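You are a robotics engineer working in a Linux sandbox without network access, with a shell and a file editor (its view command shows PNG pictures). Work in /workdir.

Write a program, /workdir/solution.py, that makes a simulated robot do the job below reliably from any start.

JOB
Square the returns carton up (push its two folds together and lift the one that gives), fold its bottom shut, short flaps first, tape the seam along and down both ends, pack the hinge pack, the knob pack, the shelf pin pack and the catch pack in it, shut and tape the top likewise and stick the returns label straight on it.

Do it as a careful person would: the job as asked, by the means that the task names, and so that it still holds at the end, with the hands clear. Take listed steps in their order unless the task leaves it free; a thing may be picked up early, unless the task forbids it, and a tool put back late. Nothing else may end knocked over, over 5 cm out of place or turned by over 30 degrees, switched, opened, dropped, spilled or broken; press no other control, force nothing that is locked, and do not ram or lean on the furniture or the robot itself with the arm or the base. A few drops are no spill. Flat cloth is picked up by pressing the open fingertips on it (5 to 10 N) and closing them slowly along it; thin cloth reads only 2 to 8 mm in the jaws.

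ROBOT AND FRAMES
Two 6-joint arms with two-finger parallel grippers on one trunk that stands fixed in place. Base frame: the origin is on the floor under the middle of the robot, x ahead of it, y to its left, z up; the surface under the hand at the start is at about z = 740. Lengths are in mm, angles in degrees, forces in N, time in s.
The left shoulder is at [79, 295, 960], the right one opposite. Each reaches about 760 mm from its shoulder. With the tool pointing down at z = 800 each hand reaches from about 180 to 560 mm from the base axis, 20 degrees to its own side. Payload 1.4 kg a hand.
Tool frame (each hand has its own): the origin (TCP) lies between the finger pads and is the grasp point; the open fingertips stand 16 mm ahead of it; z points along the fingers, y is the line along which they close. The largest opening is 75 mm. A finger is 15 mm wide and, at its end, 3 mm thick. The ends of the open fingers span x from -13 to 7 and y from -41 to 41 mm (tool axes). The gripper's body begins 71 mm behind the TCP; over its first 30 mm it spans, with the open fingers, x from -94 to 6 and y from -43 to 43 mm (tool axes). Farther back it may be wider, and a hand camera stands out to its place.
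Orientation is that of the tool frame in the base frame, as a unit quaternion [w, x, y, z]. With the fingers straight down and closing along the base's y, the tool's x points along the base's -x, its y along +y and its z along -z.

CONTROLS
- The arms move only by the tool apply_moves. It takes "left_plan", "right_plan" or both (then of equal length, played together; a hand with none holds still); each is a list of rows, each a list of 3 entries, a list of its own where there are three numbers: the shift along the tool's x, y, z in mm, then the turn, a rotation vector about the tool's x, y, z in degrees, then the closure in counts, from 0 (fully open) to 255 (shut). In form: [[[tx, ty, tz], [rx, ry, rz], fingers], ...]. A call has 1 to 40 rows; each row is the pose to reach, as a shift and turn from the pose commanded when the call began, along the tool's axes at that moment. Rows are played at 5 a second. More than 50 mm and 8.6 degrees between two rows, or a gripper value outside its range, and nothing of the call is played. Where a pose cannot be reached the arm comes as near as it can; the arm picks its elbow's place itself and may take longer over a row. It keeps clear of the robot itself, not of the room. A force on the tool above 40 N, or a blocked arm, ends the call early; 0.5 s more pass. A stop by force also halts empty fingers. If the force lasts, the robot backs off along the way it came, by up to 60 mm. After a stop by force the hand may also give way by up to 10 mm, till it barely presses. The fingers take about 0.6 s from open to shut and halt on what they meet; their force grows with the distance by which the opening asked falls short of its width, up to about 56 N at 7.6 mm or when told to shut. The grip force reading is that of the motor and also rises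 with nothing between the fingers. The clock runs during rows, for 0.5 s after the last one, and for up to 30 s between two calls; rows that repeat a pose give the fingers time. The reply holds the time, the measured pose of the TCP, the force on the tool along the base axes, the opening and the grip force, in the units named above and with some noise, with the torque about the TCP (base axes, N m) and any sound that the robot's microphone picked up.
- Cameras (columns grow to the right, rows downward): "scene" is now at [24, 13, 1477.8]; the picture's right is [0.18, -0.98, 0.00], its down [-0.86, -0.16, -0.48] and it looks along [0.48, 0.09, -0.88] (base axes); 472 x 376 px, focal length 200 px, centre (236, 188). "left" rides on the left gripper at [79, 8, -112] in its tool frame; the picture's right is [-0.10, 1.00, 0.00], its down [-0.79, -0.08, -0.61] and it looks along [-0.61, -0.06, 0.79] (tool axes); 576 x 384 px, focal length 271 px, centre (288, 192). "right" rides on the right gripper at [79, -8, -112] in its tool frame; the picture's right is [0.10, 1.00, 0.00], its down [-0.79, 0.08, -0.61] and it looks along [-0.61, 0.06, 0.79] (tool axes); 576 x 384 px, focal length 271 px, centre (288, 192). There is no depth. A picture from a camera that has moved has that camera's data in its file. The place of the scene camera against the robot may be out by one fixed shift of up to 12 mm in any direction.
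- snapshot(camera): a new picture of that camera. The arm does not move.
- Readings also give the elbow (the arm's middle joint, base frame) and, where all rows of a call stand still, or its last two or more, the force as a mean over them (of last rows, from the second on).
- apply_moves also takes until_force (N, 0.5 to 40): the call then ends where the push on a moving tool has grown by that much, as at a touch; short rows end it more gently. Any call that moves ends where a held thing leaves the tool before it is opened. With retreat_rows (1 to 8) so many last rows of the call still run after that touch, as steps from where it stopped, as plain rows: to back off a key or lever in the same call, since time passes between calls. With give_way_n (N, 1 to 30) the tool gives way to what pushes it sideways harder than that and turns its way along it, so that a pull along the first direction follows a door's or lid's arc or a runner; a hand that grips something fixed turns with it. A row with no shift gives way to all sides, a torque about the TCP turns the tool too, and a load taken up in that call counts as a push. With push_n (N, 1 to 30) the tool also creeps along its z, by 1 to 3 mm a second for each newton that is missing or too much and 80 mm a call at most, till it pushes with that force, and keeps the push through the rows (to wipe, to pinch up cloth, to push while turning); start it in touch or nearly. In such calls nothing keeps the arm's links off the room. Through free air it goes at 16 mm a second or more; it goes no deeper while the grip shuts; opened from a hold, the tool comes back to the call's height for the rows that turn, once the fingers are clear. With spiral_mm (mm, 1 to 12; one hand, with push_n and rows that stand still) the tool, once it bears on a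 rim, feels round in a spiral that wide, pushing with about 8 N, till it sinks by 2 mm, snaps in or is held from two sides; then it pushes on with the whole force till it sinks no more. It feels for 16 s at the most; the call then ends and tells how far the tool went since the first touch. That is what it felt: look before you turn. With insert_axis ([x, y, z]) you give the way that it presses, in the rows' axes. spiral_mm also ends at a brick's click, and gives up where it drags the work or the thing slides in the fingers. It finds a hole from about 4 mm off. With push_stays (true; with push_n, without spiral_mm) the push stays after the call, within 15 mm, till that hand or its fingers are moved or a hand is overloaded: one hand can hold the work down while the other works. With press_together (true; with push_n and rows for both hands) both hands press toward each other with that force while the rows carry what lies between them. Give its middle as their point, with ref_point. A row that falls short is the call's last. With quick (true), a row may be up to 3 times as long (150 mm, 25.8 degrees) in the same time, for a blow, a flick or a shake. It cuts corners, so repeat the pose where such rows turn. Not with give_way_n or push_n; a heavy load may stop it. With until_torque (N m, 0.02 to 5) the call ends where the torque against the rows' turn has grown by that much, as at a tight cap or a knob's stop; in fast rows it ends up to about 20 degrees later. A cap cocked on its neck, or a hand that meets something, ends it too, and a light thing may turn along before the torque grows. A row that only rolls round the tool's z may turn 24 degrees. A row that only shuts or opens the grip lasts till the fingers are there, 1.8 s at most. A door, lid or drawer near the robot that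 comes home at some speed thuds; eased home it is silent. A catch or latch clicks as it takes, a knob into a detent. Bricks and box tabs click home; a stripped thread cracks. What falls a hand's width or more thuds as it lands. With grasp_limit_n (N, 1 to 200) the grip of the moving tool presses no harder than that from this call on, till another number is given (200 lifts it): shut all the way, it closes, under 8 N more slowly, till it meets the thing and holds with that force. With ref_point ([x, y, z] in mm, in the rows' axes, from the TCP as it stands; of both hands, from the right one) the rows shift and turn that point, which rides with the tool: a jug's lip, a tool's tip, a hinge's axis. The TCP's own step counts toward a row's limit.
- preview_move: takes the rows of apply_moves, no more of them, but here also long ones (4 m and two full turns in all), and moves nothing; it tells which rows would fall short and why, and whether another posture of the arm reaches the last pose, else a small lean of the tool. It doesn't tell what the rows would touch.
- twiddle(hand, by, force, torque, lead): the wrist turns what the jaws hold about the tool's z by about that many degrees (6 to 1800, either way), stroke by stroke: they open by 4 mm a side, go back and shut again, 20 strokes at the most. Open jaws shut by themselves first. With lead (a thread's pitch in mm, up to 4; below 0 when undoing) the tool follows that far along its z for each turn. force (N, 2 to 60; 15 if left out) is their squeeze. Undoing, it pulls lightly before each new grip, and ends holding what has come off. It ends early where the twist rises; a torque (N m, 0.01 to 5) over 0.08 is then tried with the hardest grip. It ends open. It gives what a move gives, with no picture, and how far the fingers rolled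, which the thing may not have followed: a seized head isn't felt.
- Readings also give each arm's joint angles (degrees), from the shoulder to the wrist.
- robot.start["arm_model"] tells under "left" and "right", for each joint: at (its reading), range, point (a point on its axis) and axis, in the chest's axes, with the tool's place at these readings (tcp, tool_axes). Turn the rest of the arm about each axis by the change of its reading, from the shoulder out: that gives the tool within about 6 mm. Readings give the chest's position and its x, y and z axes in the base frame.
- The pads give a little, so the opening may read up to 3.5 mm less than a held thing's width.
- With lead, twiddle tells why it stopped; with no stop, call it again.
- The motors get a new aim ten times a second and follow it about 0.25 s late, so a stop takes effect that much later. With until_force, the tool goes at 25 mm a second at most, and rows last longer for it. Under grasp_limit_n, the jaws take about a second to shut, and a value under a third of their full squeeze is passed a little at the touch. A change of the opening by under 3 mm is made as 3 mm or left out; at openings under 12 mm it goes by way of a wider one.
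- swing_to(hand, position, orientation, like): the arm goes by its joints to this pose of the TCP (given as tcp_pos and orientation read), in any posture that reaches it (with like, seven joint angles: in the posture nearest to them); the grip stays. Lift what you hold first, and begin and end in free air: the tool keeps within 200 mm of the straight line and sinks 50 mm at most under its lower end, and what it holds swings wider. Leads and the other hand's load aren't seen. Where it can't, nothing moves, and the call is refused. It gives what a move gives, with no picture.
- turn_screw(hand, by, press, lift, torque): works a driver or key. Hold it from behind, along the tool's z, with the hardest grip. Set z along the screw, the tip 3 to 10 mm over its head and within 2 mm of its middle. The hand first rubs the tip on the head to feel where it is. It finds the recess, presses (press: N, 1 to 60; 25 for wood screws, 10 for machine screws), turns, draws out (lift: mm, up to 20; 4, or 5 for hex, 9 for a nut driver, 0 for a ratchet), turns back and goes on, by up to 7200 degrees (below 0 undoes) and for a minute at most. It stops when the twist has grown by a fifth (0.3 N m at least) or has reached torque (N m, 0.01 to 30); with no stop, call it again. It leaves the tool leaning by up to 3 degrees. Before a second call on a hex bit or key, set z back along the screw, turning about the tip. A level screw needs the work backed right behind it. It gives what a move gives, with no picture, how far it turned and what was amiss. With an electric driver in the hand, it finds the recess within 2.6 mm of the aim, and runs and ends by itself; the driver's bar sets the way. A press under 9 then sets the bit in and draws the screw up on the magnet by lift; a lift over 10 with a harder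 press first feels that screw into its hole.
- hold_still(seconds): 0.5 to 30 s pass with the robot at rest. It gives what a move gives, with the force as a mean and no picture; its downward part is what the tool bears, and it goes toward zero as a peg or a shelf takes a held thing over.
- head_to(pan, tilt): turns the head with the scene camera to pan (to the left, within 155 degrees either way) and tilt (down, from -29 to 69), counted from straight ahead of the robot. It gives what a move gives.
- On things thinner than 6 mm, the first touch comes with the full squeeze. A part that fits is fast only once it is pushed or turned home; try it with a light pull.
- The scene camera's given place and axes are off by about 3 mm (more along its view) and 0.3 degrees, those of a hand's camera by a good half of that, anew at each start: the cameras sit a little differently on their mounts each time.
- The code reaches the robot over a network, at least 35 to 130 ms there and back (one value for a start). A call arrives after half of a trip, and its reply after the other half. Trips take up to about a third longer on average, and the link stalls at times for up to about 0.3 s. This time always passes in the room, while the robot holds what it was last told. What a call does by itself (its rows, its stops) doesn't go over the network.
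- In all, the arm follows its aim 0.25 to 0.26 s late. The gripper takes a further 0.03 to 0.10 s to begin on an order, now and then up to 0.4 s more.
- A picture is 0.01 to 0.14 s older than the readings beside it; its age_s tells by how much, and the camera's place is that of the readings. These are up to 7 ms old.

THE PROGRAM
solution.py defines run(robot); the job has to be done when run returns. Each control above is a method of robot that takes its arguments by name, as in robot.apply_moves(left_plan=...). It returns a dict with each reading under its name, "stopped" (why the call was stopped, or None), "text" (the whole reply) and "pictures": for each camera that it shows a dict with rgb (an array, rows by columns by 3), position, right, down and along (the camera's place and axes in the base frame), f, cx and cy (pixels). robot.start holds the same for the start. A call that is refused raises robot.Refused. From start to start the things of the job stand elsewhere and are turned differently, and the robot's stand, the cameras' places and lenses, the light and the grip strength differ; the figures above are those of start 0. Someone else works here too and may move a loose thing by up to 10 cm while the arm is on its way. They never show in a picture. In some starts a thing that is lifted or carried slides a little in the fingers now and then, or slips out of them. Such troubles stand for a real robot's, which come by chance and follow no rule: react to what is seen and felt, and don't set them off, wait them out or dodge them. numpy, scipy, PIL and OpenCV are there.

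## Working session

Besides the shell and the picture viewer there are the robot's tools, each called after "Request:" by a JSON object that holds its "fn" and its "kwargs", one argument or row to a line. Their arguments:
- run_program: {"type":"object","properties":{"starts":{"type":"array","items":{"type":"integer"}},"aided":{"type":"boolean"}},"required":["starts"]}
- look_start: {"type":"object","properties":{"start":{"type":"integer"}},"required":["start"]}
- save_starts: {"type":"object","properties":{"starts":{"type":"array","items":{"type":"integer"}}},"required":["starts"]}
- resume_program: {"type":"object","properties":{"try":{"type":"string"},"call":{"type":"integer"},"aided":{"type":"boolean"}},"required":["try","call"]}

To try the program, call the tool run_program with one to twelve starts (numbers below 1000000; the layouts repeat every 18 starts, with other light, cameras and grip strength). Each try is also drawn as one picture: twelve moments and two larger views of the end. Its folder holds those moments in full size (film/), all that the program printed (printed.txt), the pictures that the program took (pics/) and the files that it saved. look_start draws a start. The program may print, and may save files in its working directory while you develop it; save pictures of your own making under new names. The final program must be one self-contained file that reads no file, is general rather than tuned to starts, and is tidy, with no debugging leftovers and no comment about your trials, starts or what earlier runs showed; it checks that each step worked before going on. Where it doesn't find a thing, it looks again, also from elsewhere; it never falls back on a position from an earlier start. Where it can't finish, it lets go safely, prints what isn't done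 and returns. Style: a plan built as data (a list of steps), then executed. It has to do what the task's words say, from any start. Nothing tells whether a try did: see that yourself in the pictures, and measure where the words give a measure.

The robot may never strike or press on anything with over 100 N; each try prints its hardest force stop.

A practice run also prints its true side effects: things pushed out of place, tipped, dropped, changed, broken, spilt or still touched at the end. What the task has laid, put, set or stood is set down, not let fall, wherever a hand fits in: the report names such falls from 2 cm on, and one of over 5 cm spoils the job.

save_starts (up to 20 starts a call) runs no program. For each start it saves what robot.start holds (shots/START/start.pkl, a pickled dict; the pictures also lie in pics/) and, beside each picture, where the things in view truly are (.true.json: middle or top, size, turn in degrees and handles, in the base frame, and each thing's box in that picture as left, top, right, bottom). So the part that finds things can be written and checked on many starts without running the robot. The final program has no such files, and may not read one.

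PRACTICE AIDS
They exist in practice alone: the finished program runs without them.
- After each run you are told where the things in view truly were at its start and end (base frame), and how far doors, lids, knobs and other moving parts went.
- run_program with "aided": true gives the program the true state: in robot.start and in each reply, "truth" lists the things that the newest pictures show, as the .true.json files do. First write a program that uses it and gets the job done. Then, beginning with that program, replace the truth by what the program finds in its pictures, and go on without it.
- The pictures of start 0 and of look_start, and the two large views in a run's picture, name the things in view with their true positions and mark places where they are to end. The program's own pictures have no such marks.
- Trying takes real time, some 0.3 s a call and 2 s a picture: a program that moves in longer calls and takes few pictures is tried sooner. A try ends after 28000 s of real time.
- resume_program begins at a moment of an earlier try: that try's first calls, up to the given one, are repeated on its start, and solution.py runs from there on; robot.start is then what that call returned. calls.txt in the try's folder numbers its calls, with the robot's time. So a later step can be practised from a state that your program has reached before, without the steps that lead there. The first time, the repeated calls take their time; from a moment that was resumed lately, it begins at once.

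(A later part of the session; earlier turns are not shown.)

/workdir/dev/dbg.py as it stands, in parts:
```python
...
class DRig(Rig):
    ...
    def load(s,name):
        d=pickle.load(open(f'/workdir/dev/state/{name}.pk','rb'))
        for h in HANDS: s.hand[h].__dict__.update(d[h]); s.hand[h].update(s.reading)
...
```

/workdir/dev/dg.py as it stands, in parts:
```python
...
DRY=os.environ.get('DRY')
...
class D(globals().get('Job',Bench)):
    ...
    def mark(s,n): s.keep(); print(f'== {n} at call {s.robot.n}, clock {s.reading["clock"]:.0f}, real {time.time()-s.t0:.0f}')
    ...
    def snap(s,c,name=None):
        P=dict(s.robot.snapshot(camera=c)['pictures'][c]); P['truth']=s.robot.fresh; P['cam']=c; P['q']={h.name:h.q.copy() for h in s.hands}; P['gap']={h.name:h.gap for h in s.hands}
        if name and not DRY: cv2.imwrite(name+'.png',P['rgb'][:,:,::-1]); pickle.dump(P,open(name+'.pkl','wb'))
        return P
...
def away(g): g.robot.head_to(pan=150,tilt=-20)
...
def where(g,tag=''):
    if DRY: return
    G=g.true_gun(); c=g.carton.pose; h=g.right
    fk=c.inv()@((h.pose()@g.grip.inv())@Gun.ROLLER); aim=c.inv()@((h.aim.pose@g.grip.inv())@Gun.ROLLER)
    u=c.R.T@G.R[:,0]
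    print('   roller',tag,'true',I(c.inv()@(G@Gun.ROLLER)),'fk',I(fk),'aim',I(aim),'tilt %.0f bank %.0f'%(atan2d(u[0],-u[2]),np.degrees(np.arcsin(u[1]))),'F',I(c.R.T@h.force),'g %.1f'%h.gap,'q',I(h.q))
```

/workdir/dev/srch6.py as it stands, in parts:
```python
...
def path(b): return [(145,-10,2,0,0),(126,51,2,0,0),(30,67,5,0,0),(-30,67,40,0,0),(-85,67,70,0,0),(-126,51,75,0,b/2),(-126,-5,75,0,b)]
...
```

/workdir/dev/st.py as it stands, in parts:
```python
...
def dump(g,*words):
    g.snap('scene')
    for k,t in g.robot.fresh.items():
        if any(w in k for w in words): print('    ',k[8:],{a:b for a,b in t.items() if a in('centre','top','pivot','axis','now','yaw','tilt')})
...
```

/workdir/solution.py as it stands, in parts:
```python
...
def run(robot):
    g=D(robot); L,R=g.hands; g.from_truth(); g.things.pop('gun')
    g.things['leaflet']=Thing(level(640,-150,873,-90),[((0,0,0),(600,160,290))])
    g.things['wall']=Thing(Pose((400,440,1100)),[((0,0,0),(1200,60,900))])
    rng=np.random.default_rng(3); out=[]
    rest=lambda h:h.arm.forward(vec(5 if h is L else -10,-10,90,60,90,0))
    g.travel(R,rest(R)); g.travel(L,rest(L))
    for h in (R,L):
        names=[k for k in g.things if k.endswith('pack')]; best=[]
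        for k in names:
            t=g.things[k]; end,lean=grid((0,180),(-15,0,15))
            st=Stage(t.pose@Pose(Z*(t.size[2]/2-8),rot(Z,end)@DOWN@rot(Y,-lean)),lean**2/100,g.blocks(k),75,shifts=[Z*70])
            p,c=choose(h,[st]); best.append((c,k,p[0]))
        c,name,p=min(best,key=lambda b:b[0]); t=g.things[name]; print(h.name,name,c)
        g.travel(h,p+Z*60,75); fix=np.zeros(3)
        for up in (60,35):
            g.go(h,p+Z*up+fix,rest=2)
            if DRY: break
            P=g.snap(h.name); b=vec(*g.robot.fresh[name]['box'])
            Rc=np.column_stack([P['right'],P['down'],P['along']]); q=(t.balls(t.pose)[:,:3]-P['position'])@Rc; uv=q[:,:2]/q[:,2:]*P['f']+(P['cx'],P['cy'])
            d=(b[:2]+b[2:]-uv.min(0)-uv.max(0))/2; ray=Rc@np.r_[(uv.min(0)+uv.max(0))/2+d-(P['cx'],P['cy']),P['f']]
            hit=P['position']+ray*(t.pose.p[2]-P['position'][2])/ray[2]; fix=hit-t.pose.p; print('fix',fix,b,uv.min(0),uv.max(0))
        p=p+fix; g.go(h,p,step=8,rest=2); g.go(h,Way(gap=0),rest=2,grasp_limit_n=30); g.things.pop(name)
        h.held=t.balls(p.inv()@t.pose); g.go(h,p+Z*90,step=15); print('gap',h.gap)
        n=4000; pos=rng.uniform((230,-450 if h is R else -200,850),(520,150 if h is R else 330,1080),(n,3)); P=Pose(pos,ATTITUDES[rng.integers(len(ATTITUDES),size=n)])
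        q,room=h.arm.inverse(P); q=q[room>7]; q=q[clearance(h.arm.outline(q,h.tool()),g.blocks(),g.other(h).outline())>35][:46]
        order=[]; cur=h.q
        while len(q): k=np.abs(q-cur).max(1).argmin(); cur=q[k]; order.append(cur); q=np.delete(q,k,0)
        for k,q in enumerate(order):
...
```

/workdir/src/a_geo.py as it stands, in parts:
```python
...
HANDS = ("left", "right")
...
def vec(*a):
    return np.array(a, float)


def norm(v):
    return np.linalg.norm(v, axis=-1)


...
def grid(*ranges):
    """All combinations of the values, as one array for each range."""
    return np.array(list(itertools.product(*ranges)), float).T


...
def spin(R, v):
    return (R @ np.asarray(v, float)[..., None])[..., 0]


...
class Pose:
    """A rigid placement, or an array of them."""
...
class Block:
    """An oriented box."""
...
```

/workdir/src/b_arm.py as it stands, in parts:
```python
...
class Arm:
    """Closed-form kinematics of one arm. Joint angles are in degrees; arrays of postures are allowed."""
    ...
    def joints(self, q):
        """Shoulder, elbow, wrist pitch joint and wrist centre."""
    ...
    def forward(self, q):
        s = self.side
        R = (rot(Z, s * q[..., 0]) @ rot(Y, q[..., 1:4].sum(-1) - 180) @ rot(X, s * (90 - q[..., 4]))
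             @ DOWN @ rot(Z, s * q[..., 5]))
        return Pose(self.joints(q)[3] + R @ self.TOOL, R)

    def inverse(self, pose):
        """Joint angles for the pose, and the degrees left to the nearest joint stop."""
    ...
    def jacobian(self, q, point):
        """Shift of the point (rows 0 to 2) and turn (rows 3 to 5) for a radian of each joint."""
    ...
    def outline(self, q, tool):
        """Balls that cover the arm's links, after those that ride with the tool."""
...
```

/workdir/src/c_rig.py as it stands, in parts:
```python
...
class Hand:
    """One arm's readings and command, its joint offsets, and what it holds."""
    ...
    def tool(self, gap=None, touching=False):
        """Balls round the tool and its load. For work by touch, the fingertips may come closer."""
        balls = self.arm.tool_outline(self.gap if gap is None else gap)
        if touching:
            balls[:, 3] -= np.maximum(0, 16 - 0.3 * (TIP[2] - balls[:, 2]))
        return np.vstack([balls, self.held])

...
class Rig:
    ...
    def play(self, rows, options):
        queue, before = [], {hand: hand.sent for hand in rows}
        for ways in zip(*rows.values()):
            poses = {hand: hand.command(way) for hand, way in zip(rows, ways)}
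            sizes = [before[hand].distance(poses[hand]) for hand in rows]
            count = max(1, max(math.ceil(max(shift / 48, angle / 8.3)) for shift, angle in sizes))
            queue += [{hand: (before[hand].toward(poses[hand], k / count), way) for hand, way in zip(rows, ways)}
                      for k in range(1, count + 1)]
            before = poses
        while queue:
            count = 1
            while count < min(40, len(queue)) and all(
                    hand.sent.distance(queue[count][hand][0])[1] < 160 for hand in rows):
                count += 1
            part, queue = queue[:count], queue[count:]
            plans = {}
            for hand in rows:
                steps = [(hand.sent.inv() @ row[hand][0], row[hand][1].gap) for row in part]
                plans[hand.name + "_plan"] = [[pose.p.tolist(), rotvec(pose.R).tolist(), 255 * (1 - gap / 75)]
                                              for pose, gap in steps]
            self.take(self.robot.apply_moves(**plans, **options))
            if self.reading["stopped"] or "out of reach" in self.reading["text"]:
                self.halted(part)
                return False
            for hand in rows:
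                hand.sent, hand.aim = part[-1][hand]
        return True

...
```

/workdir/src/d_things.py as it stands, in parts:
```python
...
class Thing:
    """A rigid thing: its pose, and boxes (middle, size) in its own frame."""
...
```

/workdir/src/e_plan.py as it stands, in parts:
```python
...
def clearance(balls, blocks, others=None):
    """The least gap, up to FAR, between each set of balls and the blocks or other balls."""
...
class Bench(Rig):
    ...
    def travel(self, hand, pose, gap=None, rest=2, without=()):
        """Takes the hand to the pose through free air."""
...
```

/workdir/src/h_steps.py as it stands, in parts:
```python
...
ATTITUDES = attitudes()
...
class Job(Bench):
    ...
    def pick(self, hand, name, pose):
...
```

Request:
{"fn": "run_program", "kwargs": {
  "starts": [16,3],
  "aided": true
}}

```text
start 16: the program crashed; ended at 10 s after 5 calls; force stops 0; side effects: none; picture: runs/080_start16/film.png
truly, at the start (base frame, mm): returns carton middle [315.0, -151.0, 742.0], turned -85.0 degrees; hinge pack middle [273.0, 34.0, 760.0], turned -104.0 degrees; returns carton inside top [268.0, -155.0, 823.0], turned -85.0 degrees; knob pack middle [232.0, 146.0, 759.0], turned 123.0 degrees; shelf pin pack middle [317.0, 260.0, 755.0], turned 162.0 degrees; catch pack middle [385.0, 91.0, 757.0], turned -91.0 degrees; returns label middle [479.0, 83.0, 815.0], turned -97.0 degrees; returns carton back wall middle [329.0, -310.0, 751.0], turned to 178.0 degrees (shut 90.0, open 0.0); returns carton left wall middle [313.0, -121.0, 748.0], turned to 2.0 degrees (shut 90.0, open 0.0); label feeder middle [505.0, 79.0, 777.0], turned -97.0 degrees; returns carton back top flap middle [422.0, -302.0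, 751.0], turned to 0.0 degrees (shut 90.0, open 0.0); returns carton front top flap middle [409.0, -143.0, 742.0], turned to 0.0 degrees (shut 90.0, open 0.0); returns carton left top flap middle [403.0, -113.0, 748.0], turned to 0.0 degrees (shut 90.0, open 0.0); returns carton back bottom flap middle [235.0, -318.0, 751.0], turned to 0.0 degrees (shut 90.0, open 0.0); returns carton front bottom flap middle [222.0, -159.0, 742.0], turned to 0.0 degrees (shut 90.0, open 0.0); returns carton left bottom flap middle [223.0, -128.0, 748.0], turned to 0.0 degrees (shut 90.0, open 0.0)
truly, at the end (base frame, mm): returns carton middle [315.0, -151.0, 742.0], turned -85.0 degrees; hinge pack middle [273.0, 34.0, 760.0], turned -104.0 degrees; knob pack middle [232.0, 146.0, 759.0], turned 123.0 degrees; shelf pin pack middle [317.0, 260.0, 755.0], turned 162.0 degrees; catch pack middle [385.0, 91.0, 757.0], turned -91.0 degrees; returns label middle [479.0, 83.0, 815.0], turned -97.0 degrees; returns carton left wall middle [313.0, -121.0, 748.0], turned to 2.0 degrees (shut 90.0, open 0.0); returns carton left bottom flap middle [223.0, -128.0, 748.0], turned to 0.0 degrees (shut 90.0, open 0.0); returns carton left top flap middle [403.0, -113.0, 748.0], turned to 0.0 degrees (shut 90.0, open 0.0); returns carton front top flap middle [409.0, -143.0, 742.0], turned to 0.0 degrees (shut 90.0, open 0.0); label feeder middle [505.0, 79.0, 777.0], turned -97.0 degrees; returns carton back wall middle [329.0, -310.0, 751.0], turned to 178.0 degrees (shut 90.0, open 0.0); returns carton back bottom flap middle [235.0, -318.0, 751.0], turned to 0.0 degrees (shut 90.0, open 0.0); returns carton back top flap middle [422.0, -302.0, 751.0], turned to 0.0 degrees (shut 90.0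, open 0.0)
truly, parts that move: returns carton back wall turns from 90 (shut) to 0 (open) degrees: 178 at the start, 178 to 178 on the way, 178 at the end; returns carton left wall turns from 90 (shut) to 0 (open) degrees: 2 at the start, 2 to 2 on the way, 2 at the end; returns carton back top flap turns from 90 (shut) to 0 (open) degrees: 0 at the start, 0 to 0 on the way, 0 at the end; returns carton front top flap turns from 90 (shut) to 0 (open) degrees: 0 at the start, 0 to 0 on the way, 0 at the end; returns carton left top flap turns from 90 (shut) to 0 (open) degrees: 0 at the start, 0 to 0 on the way, 0 at the end; returns carton back bottom flap turns from 90 (shut) to 0 (open) degrees: 0 at the start, 0 to 0 on the way, 0 at the end; returns carton front bottom flap turns from 90 (shut) to 0 (open) degrees: 0 at the start, 0 to 0 on the way, 0 at the end; returns carton left bottom flap turns from 90 (shut) to 0 (open) degrees: 0 at the start, 0 to 0 on the way, 0 at the end
Traceback (most recent call last):
  File "solution.py", line 21, in run
    P=g.snap(h.name); b=vec(*g.robot.fresh[name]['box'])
                             ~~~~~~~~~~~~~~~~~~~^^^^^^^
KeyError: 'box'

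start 3: the program crashed; ended at 0 s after 1 calls; force stops 0; side effects: none; picture: runs/080_start3/film.png
truly, at the start (base frame, mm): returns carton middle [341.0, -226.0, 742.0], turned -96.0 degrees; hinge pack middle [286.0, -1.0, 760.0], turned -114.0 degrees; returns carton inside top [294.0, -221.0, 823.0], turned -96.0 degrees; knob pack middle [285.0, 108.0, 759.0], turned -19.0 degrees; shelf pin pack middle [421.0, -38.0, 755.0], turned 47.0 degrees; catch pack middle [370.0, 232.0, 757.0], turned 30.0 degrees; returns label middle [526.0, 141.0, 815.0], turned -126.0 degrees; returns carton left wall middle [344.0, -196.0, 748.0], turned to 2.0 degrees (shut 90.0, open 0.0); returns carton left bottom flap middle [255.0, -187.0, 748.0], turned to 0.0 degrees (shut 90.0, open 0.0); returns carton front bottom flap middle [248.0, -217.0, 742.0], turned to 0.0 degrees (shut 90.0, open 0.0); returns carton left top flap middle [434.0, -205.0, 748.0], turned to 0.0 degrees (shut 90.0, open 0.0); returns carton front top flap middle [434.0, -236.0, 742.0], turned to 0.0 degrees (shut 90.0, open 0.0); returns carton back wall middle [325.0, -385.0, 751.0], turned to 178.0 degrees (shut 90.0, open 0.0); returns carton back bottom flap middle [232.0, -376.0, 751.0], turned to 0.0 degrees (shut 90.0, open 0.0); returns carton back top flap middle [418.0, -395.0, 751.0], turned to 0.0 degrees (shut 90.0, open 0.0); label feeder middle [547.0, 126.0, 777.0], turned -126.0 degrees
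truly, at the end (base frame, mm): returns carton middle [341.0, -226.0, 742.0], turned -96.0 degrees; hinge pack middle [286.0, -1.0, 760.0], turned -114.0 degrees; returns carton inside top [294.0, -221.0, 823.0], turned -96.0 degrees; knob pack middle [285.0, 108.0, 759.0], turned -19.0 degrees; shelf pin pack middle [421.0, -38.0, 755.0], turned 47.0 degrees; catch pack middle [370.0, 232.0, 757.0], turned 30.0 degrees; returns label middle [526.0, 141.0, 815.0], turned -126.0 degrees; returns carton left wall middle [344.0, -196.0, 748.0], turned to 2.0 degrees (shut 90.0, open 0.0); returns carton left bottom flap middle [255.0, -187.0, 748.0], turned to 0.0 degrees (shut 90.0, open 0.0); returns carton front bottom flap middle [248.0, -217.0, 742.0], turned to 0.0 degrees (shut 90.0, open 0.0); returns carton left top flap middle [434.0, -205.0, 748.0], turned to 0.0 degrees (shut 90.0, open 0.0); returns carton front top flap middle [434.0, -236.0, 742.0], turned to 0.0 degrees (shut 90.0, open 0.0); returns carton back wall middle [325.0, -385.0, 751.0], turned to 178.0 degrees (shut 90.0, open 0.0); returns carton back bottom flap middle [232.0, -376.0, 751.0], turned to 0.0 degrees (shut 90.0, open 0.0); returns carton back top flap middle [418.0, -395.0, 751.0], turned to 0.0 degrees (shut 90.0, open 0.0); label feeder middle [547.0, 126.0, 777.0], turned -126.0 degrees
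truly, parts that move: returns carton left wall turns from 90 (shut) to 0 (open) degrees: 2 at the start, 2 to 2 on the way, 2 at the end; returns carton left bottom flap turns from 90 (shut) to 0 (open) degrees: 0 at the start, 0 to 0 on the way, 0 at the end; returns carton front bottom flap turns from 90 (shut) to 0 (open) degrees: 0 at the start, 0 to 0 on the way, 0 at the end; returns carton left top flap turns from 90 (shut) to 0 (open) degrees: 0 at the start, 0 to 0 on the way, 0 at the end; returns carton front top flap turns from 90 (shut) to 0 (open) degrees: 0 at the start, 0 to 0 on the way, 0 at the end; returns carton back wall turns from 90 (shut) to 0 (open) degrees: 178 at the start, 178 to 178 on the way, 178 at the end; returns carton back bottom flap turns from 90 (shut) to 0 (open) degrees: 0 at the start, 0 to 0 on the way, 0 at the end; returns carton back top flap turns from 90 (shut) to 0 (open) degrees: 0 at the start, 0 to 0 on the way, 0 at the end
Traceback (most recent call last):
  File "solution.py", line 9, in run
    g.travel(R,rest(R)); g.travel(L,rest(L))
    ~~~~~~~~^^^^^^^^^^^
  File "/workdir/src/e_plan.py", line 165, in travel
    if not self.play({hand: ways}, {}):
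           ~~~~~~~~~^^^^^^^^^^^^^^^^^^
  File "/workdir/dev/dg.py", line 48, in play
    ok=super().play(rows,options)
  File "/workdir/src/c_rig.py", line 116, in play
    self.take(self.robot.apply_moves(**plans, **options))
              ~~~~~~~~~~~~~~~~~~~~~~^^^^^^^^^^^^^^^^^^^^
  File "/workdir/dev/dg.py", line 21, in f
    r=getattr(s.r,name)(**kw)
Refused: -0.33999999999996255 is not a number from 0 to 255
```

```bash
cd /workdir; ./lg 2; ./lg 1; ls -l --time-style=full-iso runs/080*/log.txt runs/081*/log.txt runs/08[01]*/solution.py solution.py
```

```text
/workdir/runs/080_start16
right hinge pack 0.0
/workdir/runs/080_start3
-rw-r--r-- 1 agent agent   21 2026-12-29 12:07:07.986080637 +0000 runs/080_start16/log.txt
-rw-r--r-- 1 agent agent 2838 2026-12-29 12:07:02.589869964 +0000 runs/080_start16/solution.py
-rw-r--r-- 1 agent agent 2838 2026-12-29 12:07:02.604896310 +0000 runs/080_start3/solution.py
-rw-r--r-- 1 agent agent 2838 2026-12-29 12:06:00.514972947 +0000 solution.pycat: /workdir/runs/080_start3/log.txt: No such file or directory
ls: cannot access 'runs/081*/log.txt': No such file or directory
```

```bash
cd /workdir; python3 - <<'E'
p='src/c_rig.py'; s=open(p).read()
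s=s.replace("255 * (1 - gap / 75)]","255 * max(0, 1 - gap / 75)]"); open(p,'w').write(s)
p='solution.py'; s=open(p).read()
s=s.replace("names=[k for k in g.things if k.endswith('pack')]","names=['hinge pack' if h is R else 'knob pack']")
s=s.replace("P=g.snap(h.name); b=vec(*g.robot.fresh[name]['box'])","P=g.snap(h.name,h.name+str(up))")
s=s.replace("            d=(b[:2]","""            im=cv2.GaussianBlur(P['rgb'].astype('f4'),(0,0),1); r_,g_,b_=im.transpose(2,0,1)
            m=(((b_>1.25*r_+5) if h is R else (g_>1.2*r_+5))|((b_>.72*r_)&(r_>130))).astype('u1'); m=cv2.morphologyEx(m,cv2.MORPH_CLOSE,np.ones((7,7)))
            _,lab,stt,cen=cv2.connectedComponentsWithStats(m); k=min([k for k in range(1,len(stt)) if stt[k,4]>1200],key=lambda k:norm(cen[k]-uv.mean(0))); b=np.r_[stt[k,:2],stt[k,:2]+stt[k,2:4]].astype(float)
            d=(b[:2]""")
s=s.replace("for up in (60,35):","for up in (70,):")
open(p,'w').write(s)
E
./dr 16 | tail -3
```

```text
left knob pack 0.2791292532808057
gap 0.0
== left at call 149, clock 353, real 4
```

Request:
{"fn": "run_program", "kwargs": {
  "starts": [16,3],
  "aided": true
}}

```text
start 16: the program ran to its end; ended at 383 s after 259 calls; force stops 0; side effects: none; picture: runs/081_start16/film.png
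truly, at the start (base frame, mm): returns carton middle [315.0, -151.0, 742.0], turned -85.0 degrees; hinge pack middle [273.0, 34.0, 760.0], turned -104.0 degrees; returns carton inside top [268.0, -155.0, 823.0], turned -85.0 degrees; knob pack middle [232.0, 146.0, 759.0], turned 123.0 degrees; shelf pin pack middle [317.0, 260.0, 755.0], turned 162.0 degrees; catch pack middle [385.0, 91.0, 757.0], turned -91.0 degrees; returns label middle [479.0, 83.0, 815.0], turned -97.0 degrees; returns carton back wall middle [329.0, -310.0, 751.0], turned to 178.0 degrees (shut 90.0, open 0.0); returns carton left wall middle [313.0, -121.0, 748.0], turned to 2.0 degrees (shut 90.0, open 0.0); label feeder middle [505.0, 79.0, 777.0], turned -97.0 degrees; returns carton back top flap middle [422.0, -302.0, 751.0], turned to 0.0 degrees (shut 90.0, open 0.0); returns carton front top flap middle [409.0, -143.0, 742.0], turned to 0.0 degrees (shut 90.0, open 0.0); returns carton left top flap middle [403.0, -113.0, 748.0], turned to 0.0 degrees (shut 90.0, open 0.0); returns carton back bottom flap middle [235.0, -318.0, 751.0], turned to 0.0 degrees (shut 90.0, open 0.0); returns carton front bottom flap middle [222.0, -159.0, 742.0], turned to 0.0 degrees (shut 90.0, open 0.0); returns carton left bottom flap middle [223.0, -128.0, 748.0], turned to 0.0 degrees (shut 90.0, open 0.0)
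truly, at the end (base frame, mm): knob pack middle [228.0, 142.0, 759.0], turned 125.0 degrees; shelf pin pack middle [317.0, 260.0, 755.0], turned 162.0 degrees; catch pack middle [385.0, 91.0, 757.0], turned -91.0 degrees; returns label middle [479.0, 83.0, 815.0], turned -97.0 degrees; label feeder middle [505.0, 79.0, 777.0], turned -97.0 degrees
truly, parts that move: returns carton back wall turns from 90 (shut) to 0 (open) degrees: 178 at the start, 178 to 178 on the way, 178 at the end; returns carton left wall turns from 90 (shut) to 0 (open) degrees: 2 at the start, 2 to 2 on the way, 2 at the end; returns carton back top flap turns from 90 (shut) to 0 (open) degrees: 0 at the start, 0 to 0 on the way, 0 at the end; returns carton front top flap turns from 90 (shut) to 0 (open) degrees: 0 at the start, 0 to 0 on the way, 0 at the end; returns carton left top flap turns from 90 (shut) to 0 (open) degrees: 0 at the start, 0 to 0 on the way, 0 at the end; returns carton back bottom flap turns from 90 (shut) to 0 (open) degrees: 0 at the start, 0 to 0 on the way, 0 at the end; returns carton front bottom flap turns from 90 (shut) to 0 (open) degrees: 0 at the start, 0 to 0 on the way, 0 at the end; returns carton left bottom flap turns from 90 (shut) to 0 (open) degrees: 0 at the start, 0 to 0 on the way, 0 at the end

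start 3: the program ran to its end; ended at 383 s after 258 calls; force stops 0; side effects: none; picture: runs/081_start3/film.png
truly, at the start (base frame, mm): returns carton middle [341.0, -226.0, 742.0], turned -96.0 degrees; hinge pack middle [286.0, -1.0, 760.0], turned -114.0 degrees; returns carton inside top [294.0, -221.0, 823.0], turned -96.0 degrees; knob pack middle [285.0, 108.0, 759.0], turned -19.0 degrees; shelf pin pack middle [421.0, -38.0, 755.0], turned 47.0 degrees; catch pack middle [370.0, 232.0, 757.0], turned 30.0 degrees; returns label middle [526.0, 141.0, 815.0], turned -126.0 degrees; returns carton left wall middle [344.0, -196.0, 748.0], turned to 2.0 degrees (shut 90.0, open 0.0); returns carton left bottom flap middle [255.0, -187.0, 748.0], turned to 0.0 degrees (shut 90.0, open 0.0); returns carton front bottom flap middle [248.0, -217.0, 742.0], turned to 0.0 degrees (shut 90.0, open 0.0); returns carton left top flap middle [434.0, -205.0, 748.0], turned to 0.0 degrees (shut 90.0, open 0.0); returns carton front top flap middle [434.0, -236.0, 742.0], turned to 0.0 degrees (shut 90.0, open 0.0); returns carton back wall middle [325.0, -385.0, 751.0], turned to 178.0 degrees (shut 90.0, open 0.0); returns carton back bottom flap middle [232.0, -376.0, 751.0], turned to 0.0 degrees (shut 90.0, open 0.0); returns carton back top flap middle [418.0, -395.0, 751.0], turned to 0.0 degrees (shut 90.0, open 0.0); label feeder middle [547.0, 126.0, 777.0], turned -126.0 degrees
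truly, at the end (base frame, mm): knob pack middle [285.0, 109.0, 759.0], turned -20.0 degrees; returns label middle [526.0, 141.0, 815.0], turned -126.0 degrees; label feeder middle [547.0, 126.0, 777.0], turned -126.0 degrees; carton leaflet middle [633.0, -207.0, 873.0], turned -91.0 degrees; red tape gun middle [452.0, -596.0, 769.0], turned 1.0 degrees
truly, parts that move: returns carton left wall turns from 90 (shut) to 0 (open) degrees: 2 at the start, 2 to 2 on the way, 2 at the end; returns carton left bottom flap turns from 90 (shut) to 0 (open) degrees: 0 at the start, 0 to 0 on the way, 0 at the end; returns carton front bottom flap turns from 90 (shut) to 0 (open) degrees: 0 at the start, 0 to 0 on the way, 0 at the end; returns carton left top flap turns from 90 (shut) to 0 (open) degrees: 0 at the start, 0 to 0 on the way, 0 at the end; returns carton front top flap turns from 90 (shut) to 0 (open) degrees: 0 at the start, 0 to 0 on the way, 0 at the end; returns carton back wall turns from 90 (shut) to 0 (open) degrees: 178 at the start, 178 to 178 on the way, 178 at the end; returns carton back bottom flap turns from 90 (shut) to 0 (open) degrees: 0 at the start, 0 to 0 on the way, 0 at the end; returns carton back top flap turns from 90 (shut) to 0 (open) degrees: 0 at the start, 0 to 0 on the way, 0 at the end
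```

```bash
cd /workdir; ./lg 2; ./lg 1; ls -l --time-style=full-iso runs/081*/log.txt runs/081*/solution.py
```

```text
/workdir/runs/081_start16
right hinge pack 0.0
fix [-7.1  0.8  0. ] [250.  47. 344. 185.] [249.1  44. ] [337.3 181.1]
gap 51.2
== right at call 130, clock 200, real 334
left knob pack 0.2791292532808057
fix [-0.8 -2.3  0. ] [250.  65. 330. 174.] [247.6  57.2] [329.1 173.1]
gap 49.0
== left at call 258, clock 380, real 670
/workdir/runs/081_start3
right hinge pack 0.0
fix [-3.4  5.4  0. ] [248.  56. 339. 192.] [248.3  45.8] [337.3 183.8]
gap 50.9
== right at call 130, clock 197, real 319
left knob pack 0.0
fix [-0.8 -3.3  0. ] [238.  59. 323. 175.] [237.9  55.3] [322.6 172.4]
gap 49.0
== left at call 257, clock 380, real 656
-rw-r--r-- 1 agent agent  298 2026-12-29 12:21:14.949596162 +0000 runs/081_start16/log.txt
-rw-r--r-- 1 agent agent 3268 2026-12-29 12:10:04.427685714 +0000 runs/081_start16/solution.py
-rw-r--r-- 1 agent agent  283 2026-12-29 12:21:01.578987065 +0000 runs/081_start3/log.txt
-rw-r--r-- 1 agent agent 3268 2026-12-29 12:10:04.429069580 +0000 runs/081_start3/solution.py
```

```bash
cd /workdir; cat > dev/fitarm.py <<'E'
import sys; sys.path.insert(0,'/workdir/src')
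from b_arm import *
import pickle
np.set_printoptions(precision=2,suppress=True,linewidth=200)
sets=[]
for n in (16,3):
    d=pickle.load(open(f'/workdir/runs/081_start{n}/cal.pk','rb'))
    for h in HANDS:
        r=[x for x in d if x['hand']==h and x['t']]
        sets.append(dict(n=n,h=h,arm=Arm(h),q=np.array([x['q'] for x in r]),aim=np.array([x['aim'] for x in r]),c=np.array([x['t']['centre'] for x in r]),d=np.array([x['d'] for x in r]),r=r))
def moments(a,q):
    """torque on each joint of a unit weight at several places, Nm/N"""
    sh,el,wr,ce=a.joints(q); P=a.forward(q)
    pts=[(1,el),(2,wr),(3,ce),(5,P@vec(0,0,0)),(5,P@vec(-44,0,0)),(5,P@vec(-44,0,-166))]
    return np.array([a.jacobian(q,p)[2]*(np.arange(6)<=k)*-1e-3 for k,p in pts])
for s in sets: s['M']=np.array([moments(s['arm'],q) for q in s['q']])
W=vec(12,9,4,1.5,1.5,6)
def fit(model,nx,show=True):
    def res(x):
        out=[]
        for k,s in enumerate(sets):
            y=x[k*9:k*9+9]; dq=model(s,k,x[36:])
            out.append(s['arm'].forward(s['q']+y[:6]+dq)@y[6:9]-s['c'])
        return out
    r=optimize.least_squares(lambda x:np.r_[np.concatenate(res(x)).ravel(),x*.02],np.zeros(36+nx),loss='soft_l1')
    o=res(r.x); print('rms',[e.std(0) for e in o]); 
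    if show: print(r.x[:36].reshape(4,9)); print(r.x[36:])
    return r.x,o
if __name__=='__main__':
    for s in sets:
        s['tau']=np.einsum('nkj,k->nj',s['M'],W); print(s['n'],s['h'],len(s['q']),'tau',s['tau'].mean(0),s['tau'].std(0))
        i=np.flatnonzero(s['d']==1)
        for k in i: print('  dq',s['q'][k]-s['q'][k+1],'dc-dfk',s['c'][k]-s['c'][k+1]-(s['arm'].forward(s['q'][k])@vec(0,0,12)-s['arm'].forward(s['q'][k+1])@vec(0,0,12)))
    fit(lambda s,k,x:0,0)
    fit(lambda s,k,x:s['tau']*x,6)
    fit(lambda s,k,x:s['tau']*x[:6]+np.tanh(s['tau']/.05)*x[6:],12)
    fit(lambda s,k,x:s['tau']*x[6*k:6*k+6],24)
E
python3 dev/fitarm.py
```

```text
16 left 54 tau [ 0.    7.91  5.43  0.52 -0.04  0.  ] [0.   2.88 0.91 0.65 0.23 0.04]
  dq [ 0.3  0.9 -0.4  1.3  1.1  1. ] dc-dfk [-1.02  0.05 -1.72]
  dq [ 0.2  0.2 -0.2  1.7  1.3  1. ] dc-dfk [-0.43 -1.57 -0.73]
  dq [0.  0.  0.1 0.8 1.8 0.4] dc-dfk [ 0.32 -1.09 -0.49]
  dq [ 0.1  0.8 -0.3  0.7  1.2  0.7] dc-dfk [ 0.27  1.37 -1.91]
16 right 54 tau [ 0.    6.58  5.23  0.44 -0.06 -0.  ] [0.   2.53 0.84 0.67 0.25 0.03]
  dq [0.3 0.3 0.4 1.1 1.2 1.3] dc-dfk [-0.62  1.2  -1.15]
  dq [ 0.   0.8 -0.3  1.   1.   0.6] dc-dfk [ 0.75  0.02 -0.71]
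  dq [0.2 0.2 0.5 0.4 1.8 0.9] dc-dfk [-1.24  1.14 -0.48]
  dq [ 0.3  0.8 -0.6  1.1  1.7  1. ] dc-dfk [-1.9   0.17 -0.23]
3 left 54 tau [ 0.    8.09  5.38  0.55 -0.02 -0.  ] [0.   2.66 0.86 0.67 0.23 0.04]
  dq [-0.4  0.1  1.3  0.1  1.4 -0.4] dc-dfk [-0.8   0.01  1.87]
  dq [0.1 0.3 0.9 0.1 0.9 0.8] dc-dfk [-0.69 -1.89 -1.07]
  dq [0.3 0.8 0.  0.9 1.7 1.5] dc-dfk [-0.41 -0.48  0.46]
  dq [-0.3  0.6  0.5  0.9  0.3  0.6] dc-dfk [-0.33 -0.34 -1.15]
3 right 54 tau [ 0.    6.69  5.35  0.52 -0.07  0.  ] [0.   2.64 0.83 0.68 0.24 0.03]
  dq [-0.3  0.6  0.2  0.6  0.8  0.7] dc-dfk [-0.73  0.33 -0.83]
  dq [0.5 0.6 0.1 1.  1.3 1.8] dc-dfk [ 0.57  1.27 -0.32]
  dq [0.  0.3 0.5 0.9 0.8 0.8] dc-dfk [0.51 1.87 0.06]
  dq [-0.4  0.1  0.1  1.5  0.1  0.9] dc-dfk [ 0.9   1.36 -0.95]
rms [array([1.01, 1.16, 2.1 ]), array([1.21, 1.05, 1.09]), array([2.18, 2.39, 3.03]), array([3.71, 4.44, 5.6 ])]
[[-0.32 -0.26  1.05 -0.89 -0.67  0.56 -4.52 -0.74  9.11]
 [ 0.61  0.2   0.05  0.    0.93 -1.02  0.13 -1.28 10.72]
 [ 0.02 -0.15  0.6  -0.7  -0.56 -0.55 -2.78  0.81 18.87]
 [-0.39  0.85 -0.76  1.28 -1.04 -0.2   4.4  -0.24 20.35]]
[]
rms [array([0.84, 1.13, 1.36]), array([1.01, 1.03, 1.13]), array([1.98, 2.32, 2.69]), array([3.71, 4.4 , 5.37])]
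[[-0.34 -1.34  0.9  -1.09 -0.73  0.64 -4.37 -0.82 10.2 ]
 [ 0.6  -0.77 -0.12 -0.09  0.9  -1.11  0.24 -1.4  11.83]
 [-0.   -1.28  0.48 -0.8  -0.66 -0.68 -2.96  0.77 20.2 ]
 [-0.38 -0.02 -1.05  1.28 -1.05 -0.15  4.65 -0.28 21.35]]
[-0.    0.09  0.05  0.45  0.77  3.03]
rms [array([0.83, 1.12, 1.33]), array([1.05, 1.07, 1.04]), array([1.99, 2.3 , 2.67]), array([3.74, 4.43, 5.33])]
[[-0.34 -0.33  0.82 -1.1  -0.72  0.64 -4.33 -0.75 10.21]
 [ 0.6   0.22 -0.18 -0.11  0.9  -1.1   0.23 -1.48 11.86]
 [-0.01 -0.29  0.41 -0.83 -0.65 -0.56 -2.94  0.92 20.25]
 [-0.38  0.95 -1.12  1.31 -1.07 -0.23  4.69 -0.33 21.51]]
[  0.     0.09   0.04   0.49   0.35 -98.18  -0.    -1.01   0.11  -0.02   0.11   6.39]
rms [array([0.9 , 0.99, 1.27]), array([0.97, 1.03, 0.91]), array([2.01, 2.29, 2.69]), array([3.75, 4.37, 5.34])]
[[-0.35 -1.49  1.17 -0.96 -0.77  0.58 -4.39 -0.76  9.98]
 [ 0.6  -0.32 -0.31 -0.04  0.95 -1.02  0.13 -1.33 11.69]
 [-0.   -1.76  0.71 -0.82 -0.68 -0.57 -3.05  0.86 20.56]
 [-0.4   0.19 -0.66  1.06 -1.01 -0.01  4.75 -0.18 21.48]]
[-0.    0.11 -0.    0.23  0.66  7.79 -0.    0.03  0.07  0.43  0.96  4.02  0.    0.13  0.02  0.56  0.81 -0.09  0.    0.03 -0.04  1.02  1.34  2.09]
```

```bash
cd /workdir; cat > dev/tmp1.py <<'E'
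from fitarm import *
for s in sets: s['tau']=np.einsum('nkj,k->nj',s['M'],W)
x,o=fit(lambda s,k,x:s['tau']*x*(0,1,1,1,1,0),6,False)
for s,e in zip(sets,o):
    t=-spin(np.swapaxes(s['arm'].forward(s['q']).R,1,2),e); print(s['n'],s['h'])
    for k in range(3): print('  ',' '.join('%3.0f'%v for v in t[:,k]))
E
cd dev; python3 tmp1.py
```

```text
rms [array([0.84, 1.13, 1.36]), array([1.01, 1.04, 1.13]), array([1.99, 2.33, 2.69]), array([3.71, 4.4 , 5.37])]
16 left
    -0   0  -0  -0   1   0   0   0   1   1  -1  -1  -2  -0  -0  -1   1  -1  -1  -2  -0   1   0  -3  -2   1   0   3   2   2   3  -0   3  -0  -0  -2  -1   4  -2  -1  -1  -0   0  -0   0   0   0  -1  -0   1  -2   1   1   1
    -1  -1   0  -1  -1   1  -1   1  -0  -0  -1   1  -0  -1   0   0   1   3   2   1   2  -1  -0  -1   1  -1   0  -2  -1  -0  -1  -0   0  -2  -1   1  -1   1   1   1   1   1   1   3   1   2  -1  -2  -0   0  -1   1   0  -2
    -0   1  -1   1   2  -1   0  -0  -0   2  -1  -0   0   2   1  -0  -0   0  -1   0  -1  -0   0  -0  -1   1   0   2   1   0   1   1   0  -0  -0   1  -1   1  -0  -1  -2   1   1   2   1   2  -0  -2  -1  -1   0  -0  -1  -2
16 right
    -1  -1  -0   0  -2   1   1   1  -2   1   0  -1  -0  -1  -1  -0  -1  -1  -1  -3   1   1  -2  -1   0  -1  -1   0   0   0  -1   2  -1   0   1  -0   0   2   1   2   1   2   0   1  -1   1   1   1  -1  -1   2  -2  -2   1
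    -1   1  -1  -0   2  -0   0  -0   0  -1  -1  -2   0   1   1   0   1   1   1   1  -1  -2  -1   0   1  -1  -0  -1   0   0   1   0   1  -0   1  -0   0  -2  -3   1   1   0  -1  -0  -2  -1  -0  -1   1   1   3  -2   0   0
     2   1  -0   1  -2  -2  -1  -2  -2  -0   0  -1   0   2   0   0  -0  -1  -1  -0   2   3   1   0  -1   0   2  -0  -1  -1   0  -1  -1  -1  -2   0   1   2   1   1   1  -2   1   1   1   1   0  -1   0  -1  -0  -1  -2  -1
3 left
     1   1  -1  -0  -2  -1   1  -0  -1   3  -0  -2  -1   0   0   1   1   1  -1  -0  -2  -3  -1  -3  -5  -2   3  -1  -3  -2  -2  -1   1   0  -1   1   2   2   2  -0   2   3   3   2   1  -1   1   1   2  -1   0   3   4   5
     0   0  -0   2   2   3  -0  -1  -1   1   0  -1   1   1   1  -1   1  -1  -2   0  -1  -3   1   1   1  -1   0   1   2   1   2  -1  -1   0   1  -1  -0   0  -0   2   3   0   1  -1  -1  -3   0   2  -1   0   2  -1  -6  -4
    -9  -8  -7  -7  -3  -2  -3  -0   0   1  -1  -2  -4  -4  -4  -5  -4  -2  -1   2   4   0   0   3   5   2   5  -1   1   1   1  -1   1   1   1   0   2   3   1   4   3  -0   1   1   1  -1   2  -1   2   0   1   5   4   2
3 right
    -3  -2  -2  -1  -4  -5  -2  -3  -6  -5  -8  -7  -6  -6  -7  -7  -7  -8  -4  -4  -3  -1   0  -1  -3  -1  -2  -4  -1  -1  -1   1   2   5   5   3   1   0   2   6   8   5   6   6   4   3   5   8   4   1  14  19  12  17
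    -1  -1  -2  -1   3  -2   0   2  -1   2   2   0  -1  -2   2   3   2   0   1  -1  -0  -1  -1  -2  -0  -0   0  -2   1   2  -0  -2  -1  -4  -3   0   0   1  -1  -2  -3   1   0   0   0  -2   2   0  -1  -1  -3  -0  -2   2
    -9  -9  -9  -7  -6  -7  -5  -6  -7  -2  -3  -3  -6  -2  -4  -5  -4  -8  -2   1   0   4   4   4   1   0  -1   3   3   2   3   1   1   5   3  -2  -1   2  -1   1   3  -3   1   2   1   4   2  -0  -1   1   7   7  14  10
```

```bash
cd /workdir; free -m; nproc; cat > dev/design.py <<'E'
import sys; sys.path.insert(0,'/workdir/src')
from h_steps import *
import pickle
np.set_printoptions(precision=2,suppress=True,linewidth=200)
st=pickle.load(open('/workdir/shots/5/start.pkl','rb'))
blocks=FIXTURES+[Block(Pose((450,0,780)),(600,1800,76)),Block(Pose((630,-150,873)),(200,700,280)),Block(Pose((400,450,1100)),(1200,100,900))]
rng=np.random.default_rng(1); C={}
G=np.column_stack([grid(range(250,551,30),range(-620,331,30)).T,np.full(11*32,740.)])
hands={h:Hand(h,st) for h in HANDS}
def info(arm,mount,q):
    T=arm.forward(q)@mount; J=arm.jacobian(q,T.p)*np.r_[[np.pi/180]*3,[1]*3][:,None]
    return T,J
for k,(h,hand) in enumerate(hands.items()):
    arm=hand.arm; P=st['pictures'][h]; mount=arm.forward(hand.q).inv()@Pose(P['position'],np.column_stack([P['right'],P['down'],P['along']]))
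    n=150000; pos=rng.uniform((200,-600 if k else -150,850),(520,150 if k else 340,1100),(n,3))
    q,room=arm.inverse(Pose(pos,ATTITUDES[rng.integers(len(ATTITUDES),size=n)])); q=np.round(q[room>10])
    T=arm.forward(q)@mount; c=(G[None]-T.p[:,None])@T.R; uv=c[...,:2]/np.maximum(c[...,2:],1)*270.6
    d=norm(c); see=(abs(uv[...,0])<280)&(uv[...,1]>-185)&(uv[...,1]<np.where(abs(uv[...,0])>170,100,-10))&(d<520)&((T.p[:,None,2]-740)/d>.55)
    good=see.sum(1)>75; q,see=q[good][:6000],see[good][:6000]
    other=hands[HANDS[1-k]]; ob=other.arm.outline(vec(0,-30,75,60,90,0),other.tool(75))
    ok=np.concatenate([clearance(arm.outline(q[i:i+500],hand.tool(75)),blocks,ob)>30 for i in range(0,len(q),500)]); q,see=q[ok],see[ok]; print(h,good.sum(),len(q))
    Is=[]
    for qq,sv in zip(q,see):
        T,J=info(arm,mount,qq); A=np.zeros((6,27)); A[:,12*k:12*k+6]=J; A[:3,12*k+6:12*k+9]=T.R; A[3:,12*k+9:12*k+12]=T.R
        A[0,24]=A[1,25]=1; A[:3,26]=np.cross(Z,T.p-(400,0,0))*np.pi/180; A[5,26]=1
        m=G[sv].mean(0)-T.p; B=np.eye(6); B[:3,3:]=np.cross(np.eye(3),m).T*np.pi/180
        Bi=np.linalg.inv(B); S=Bi@np.diag([.5,.5,.8,.25,.25,.12])**2@Bi.T+J@np.diag([.07,.07,.07,.15,.15,.15])**2@J.T
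        Is.append(A.T@np.linalg.solve(S,A))
    pos=rng.uniform((300,-400 if k else -170,750),(500,30 if k else 300,930),(3000,3)); qw,room=arm.inverse(Pose(pos,ATTITUDES[rng.integers(len(ATTITUDES),size=3000)])); qw=qw[(room>8)&(arm.joints(qw)[3][:,2]>800)][:80]
    Wm=np.zeros((27,27))
    for qq in qw:
        J=np.zeros((3,27)); J[:,12*k:12*k+6]=arm.jacobian(qq,arm.forward(qq).p)[:3]*np.pi/180; Wm+=J.T@J/len(qw)
    C[h]=(q,np.array(Is),Wm,see)
H0=np.diag(1/np.r_[np.tile([1.2]*6+[1.5]*3+[.17]*3,2),1e3,1e3,1e3]**2); Wm=C['left'][2]+C['right'][2]
N=int(sys.argv[1]); pick={h:list(rng.integers(len(C[h][0]),size=N)) for h in HANDS}
need={'left':[(300,250),(500,200),(520,80),(300,50),(400,-100)],'right':[(300,-550),(520,-570),(300,-350),(480,-300),(350,50),(400,-100)]}
for it in range(5):
    for i in range(N):
        for h in HANDS:
            H=H0+sum(C[g][1][j] for g in HANDS for m,j in enumerate(pick[g]) if (g,m)!=(h,i))
            v=np.einsum('nij,ji->n',np.linalg.inv(H+C[h][1]),Wm)
            idx=[norm(G[:,:2]-p).argmin() for p in need[h]]; cnt=C[h][3][[j for m,j in enumerate(pick[h]) if m!=i]][:,idx].sum(0)+C[h][3][:,idx]
            v=v+.5*np.maximum(0,3-cnt).sum(1)
            pick[h][i]=v.argmin()
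    print(it,np.sqrt(v.min()/2))
H=np.linalg.inv(H0+sum(C[g][1][j] for g in HANDS for j in pick[g])); print(np.sqrt(np.diag(H))[:24].reshape(2,12),[np.sqrt(np.trace(H@C[h][2])) for h in HANDS])
for h in HANDS:
    q=C[h][0][pick[h]]; home=vec(15,15,85,75,90,0)
    best=min(itertools.permutations(range(N)),key=lambda p:np.abs(np.diff(np.vstack([home,q[list(p)],vec(0,-30,75,60,90,0)]),axis=0)).max(1).sum())
    print(h,[tuple(int(v) for v in q[i]) for i in best]); P=hands[h].arm.forward(q[list(best)]); print(np.c_[P.p,P.R[:,:,2]*100].round())
E
python3 dev/design.py 7
```

```text
               total        used        free      shared  buff/cache   available
Mem:            3984         304        3508          13         394        3680
Swap:              0           0           0
2
left 3966 1916
right 4746 3321
0 1.1503598067876875
1 1.0962958172442938
2 1.0861774324079307
3 1.0861774324079307
4 1.0861774324079307
[[0.09 0.13 0.17 0.17 0.1  0.2  0.6  0.48 0.59 0.08 0.12 0.14]
 [0.11 0.12 0.16 0.19 0.09 0.2  0.58 0.51 0.57 0.08 0.12 0.14]] [np.float64(1.0813503665504889), np.float64(1.0909831410730841)]
left [(57, 29, 93, 76, 126, 49), (-7, -35, 135, 50, 63, 75), (-7, -32, 146, 46, 55, 90), (38, 39, 102, -21, 42, 96), (40, 49, 55, 70, 40, -2), (50, 46, 63, 70, 110, -85), (52, 7, 135, -21, 99, -103)]
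[[ 277.   96.  904.   36.   53.  -77.]
 [ 284.  213. 1011.   50.  -40.  -77.]
 [ 266.  193.  965.   35.  -54.  -77.]
 [ 377. -142.  940.   -0.  -94.  -33.]
 [ 321.  -84.  946.  -44.  -63.  -64.]
 [ 431.   10.  905.   27.   21.  -94.]
 [ 393.  -16.  955.   64.  -57.  -51.]]
right [(38, 35, 75, 48, 44, 33), (-50, 6, 148, 22, 20, 102), (-84, -2, 137, 21, 45, 107), (15, 27, 97, 77, 137, 39), (78, -35, 145, 74, 150, -40), (42, 15, 116, 23, 75, -105), (-8, 4, 111, 63, 80, -23)]
[[ 333.   86.  975.  -24.   73.  -64.]
 [ 335. -362.  939.   74.   59.  -34.]
 [ 238. -587.  950.   73.  -21.  -65.]
 [ 348. -329.  926.   -5.  -77.  -64.]
 [ 231. -258. 1019.   84.  -21.  -50.]
 [ 379.  -10.  884.   14.   48.  -87.]
 [ 313. -323.  932.    6.   17.  -98.]]
```

```bash
cd /workdir; cat > solution.py <<'E'
import sys; sys.path.insert(0,'/workdir/dev')
from dg import *
VIEWS={'left':[(57, 29, 93, 76, 126, 49), (-7, -35, 135, 50, 63, 75), (-7, -32, 146, 46, 55, 90), (38, 39, 102, -21, 42, 96), (40, 49, 55, 70, 40, -2), (50, 46, 63, 70, 110, -85), (52, 7, 135, -21, 99, -103)],
'right':[(38, 35, 75, 48, 44, 33), (-50, 6, 148, 22, 20, 102), (-84, -2, 137, 21, 45, 107), (15, 27, 97, 77, 137, 39), (78, -35, 145, 74, 150, -40), (42, 15, 116, 23, 75, -105), (-8, 4, 111, 63, 80, -23)]}
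def run(robot):
    g=D(robot); L,R=g.hands
    g.things['x']=Thing(Pose(),[((450,0,780),(600,1800,76)),((630,-150,873),(200,700,280)),((400,450,1100),(1200,100,900))])
    aside=lambda h:h.arm.forward(vec(0,-30,75,60,90,0))
    g.robot.head_to(pan=-10,tilt=62)
    g.travel(R,aside(R),75)
    for h in (L,R):
        for k,q in enumerate(VIEWS[h.name]):
            g.travel(h,h.arm.forward(vec(*q)),75,rest=2); g.snap(h.name,h.name+str(k))
        g.travel(h,aside(h))
    g.snap('scene','scene'); g.mark('done')
    if not DRY: pickle.dump(g.robot.truth,open('truth.pk','wb'))
    away(g)
E
for n in 0 3 13 14; do ./dr $n; done
```

```text
== done at call 34, clock 67, real 1
== done at call 34, clock 66, real 1
== done at call 34, clock 67, real 1
== done at call 34, clock 67, real 1
```

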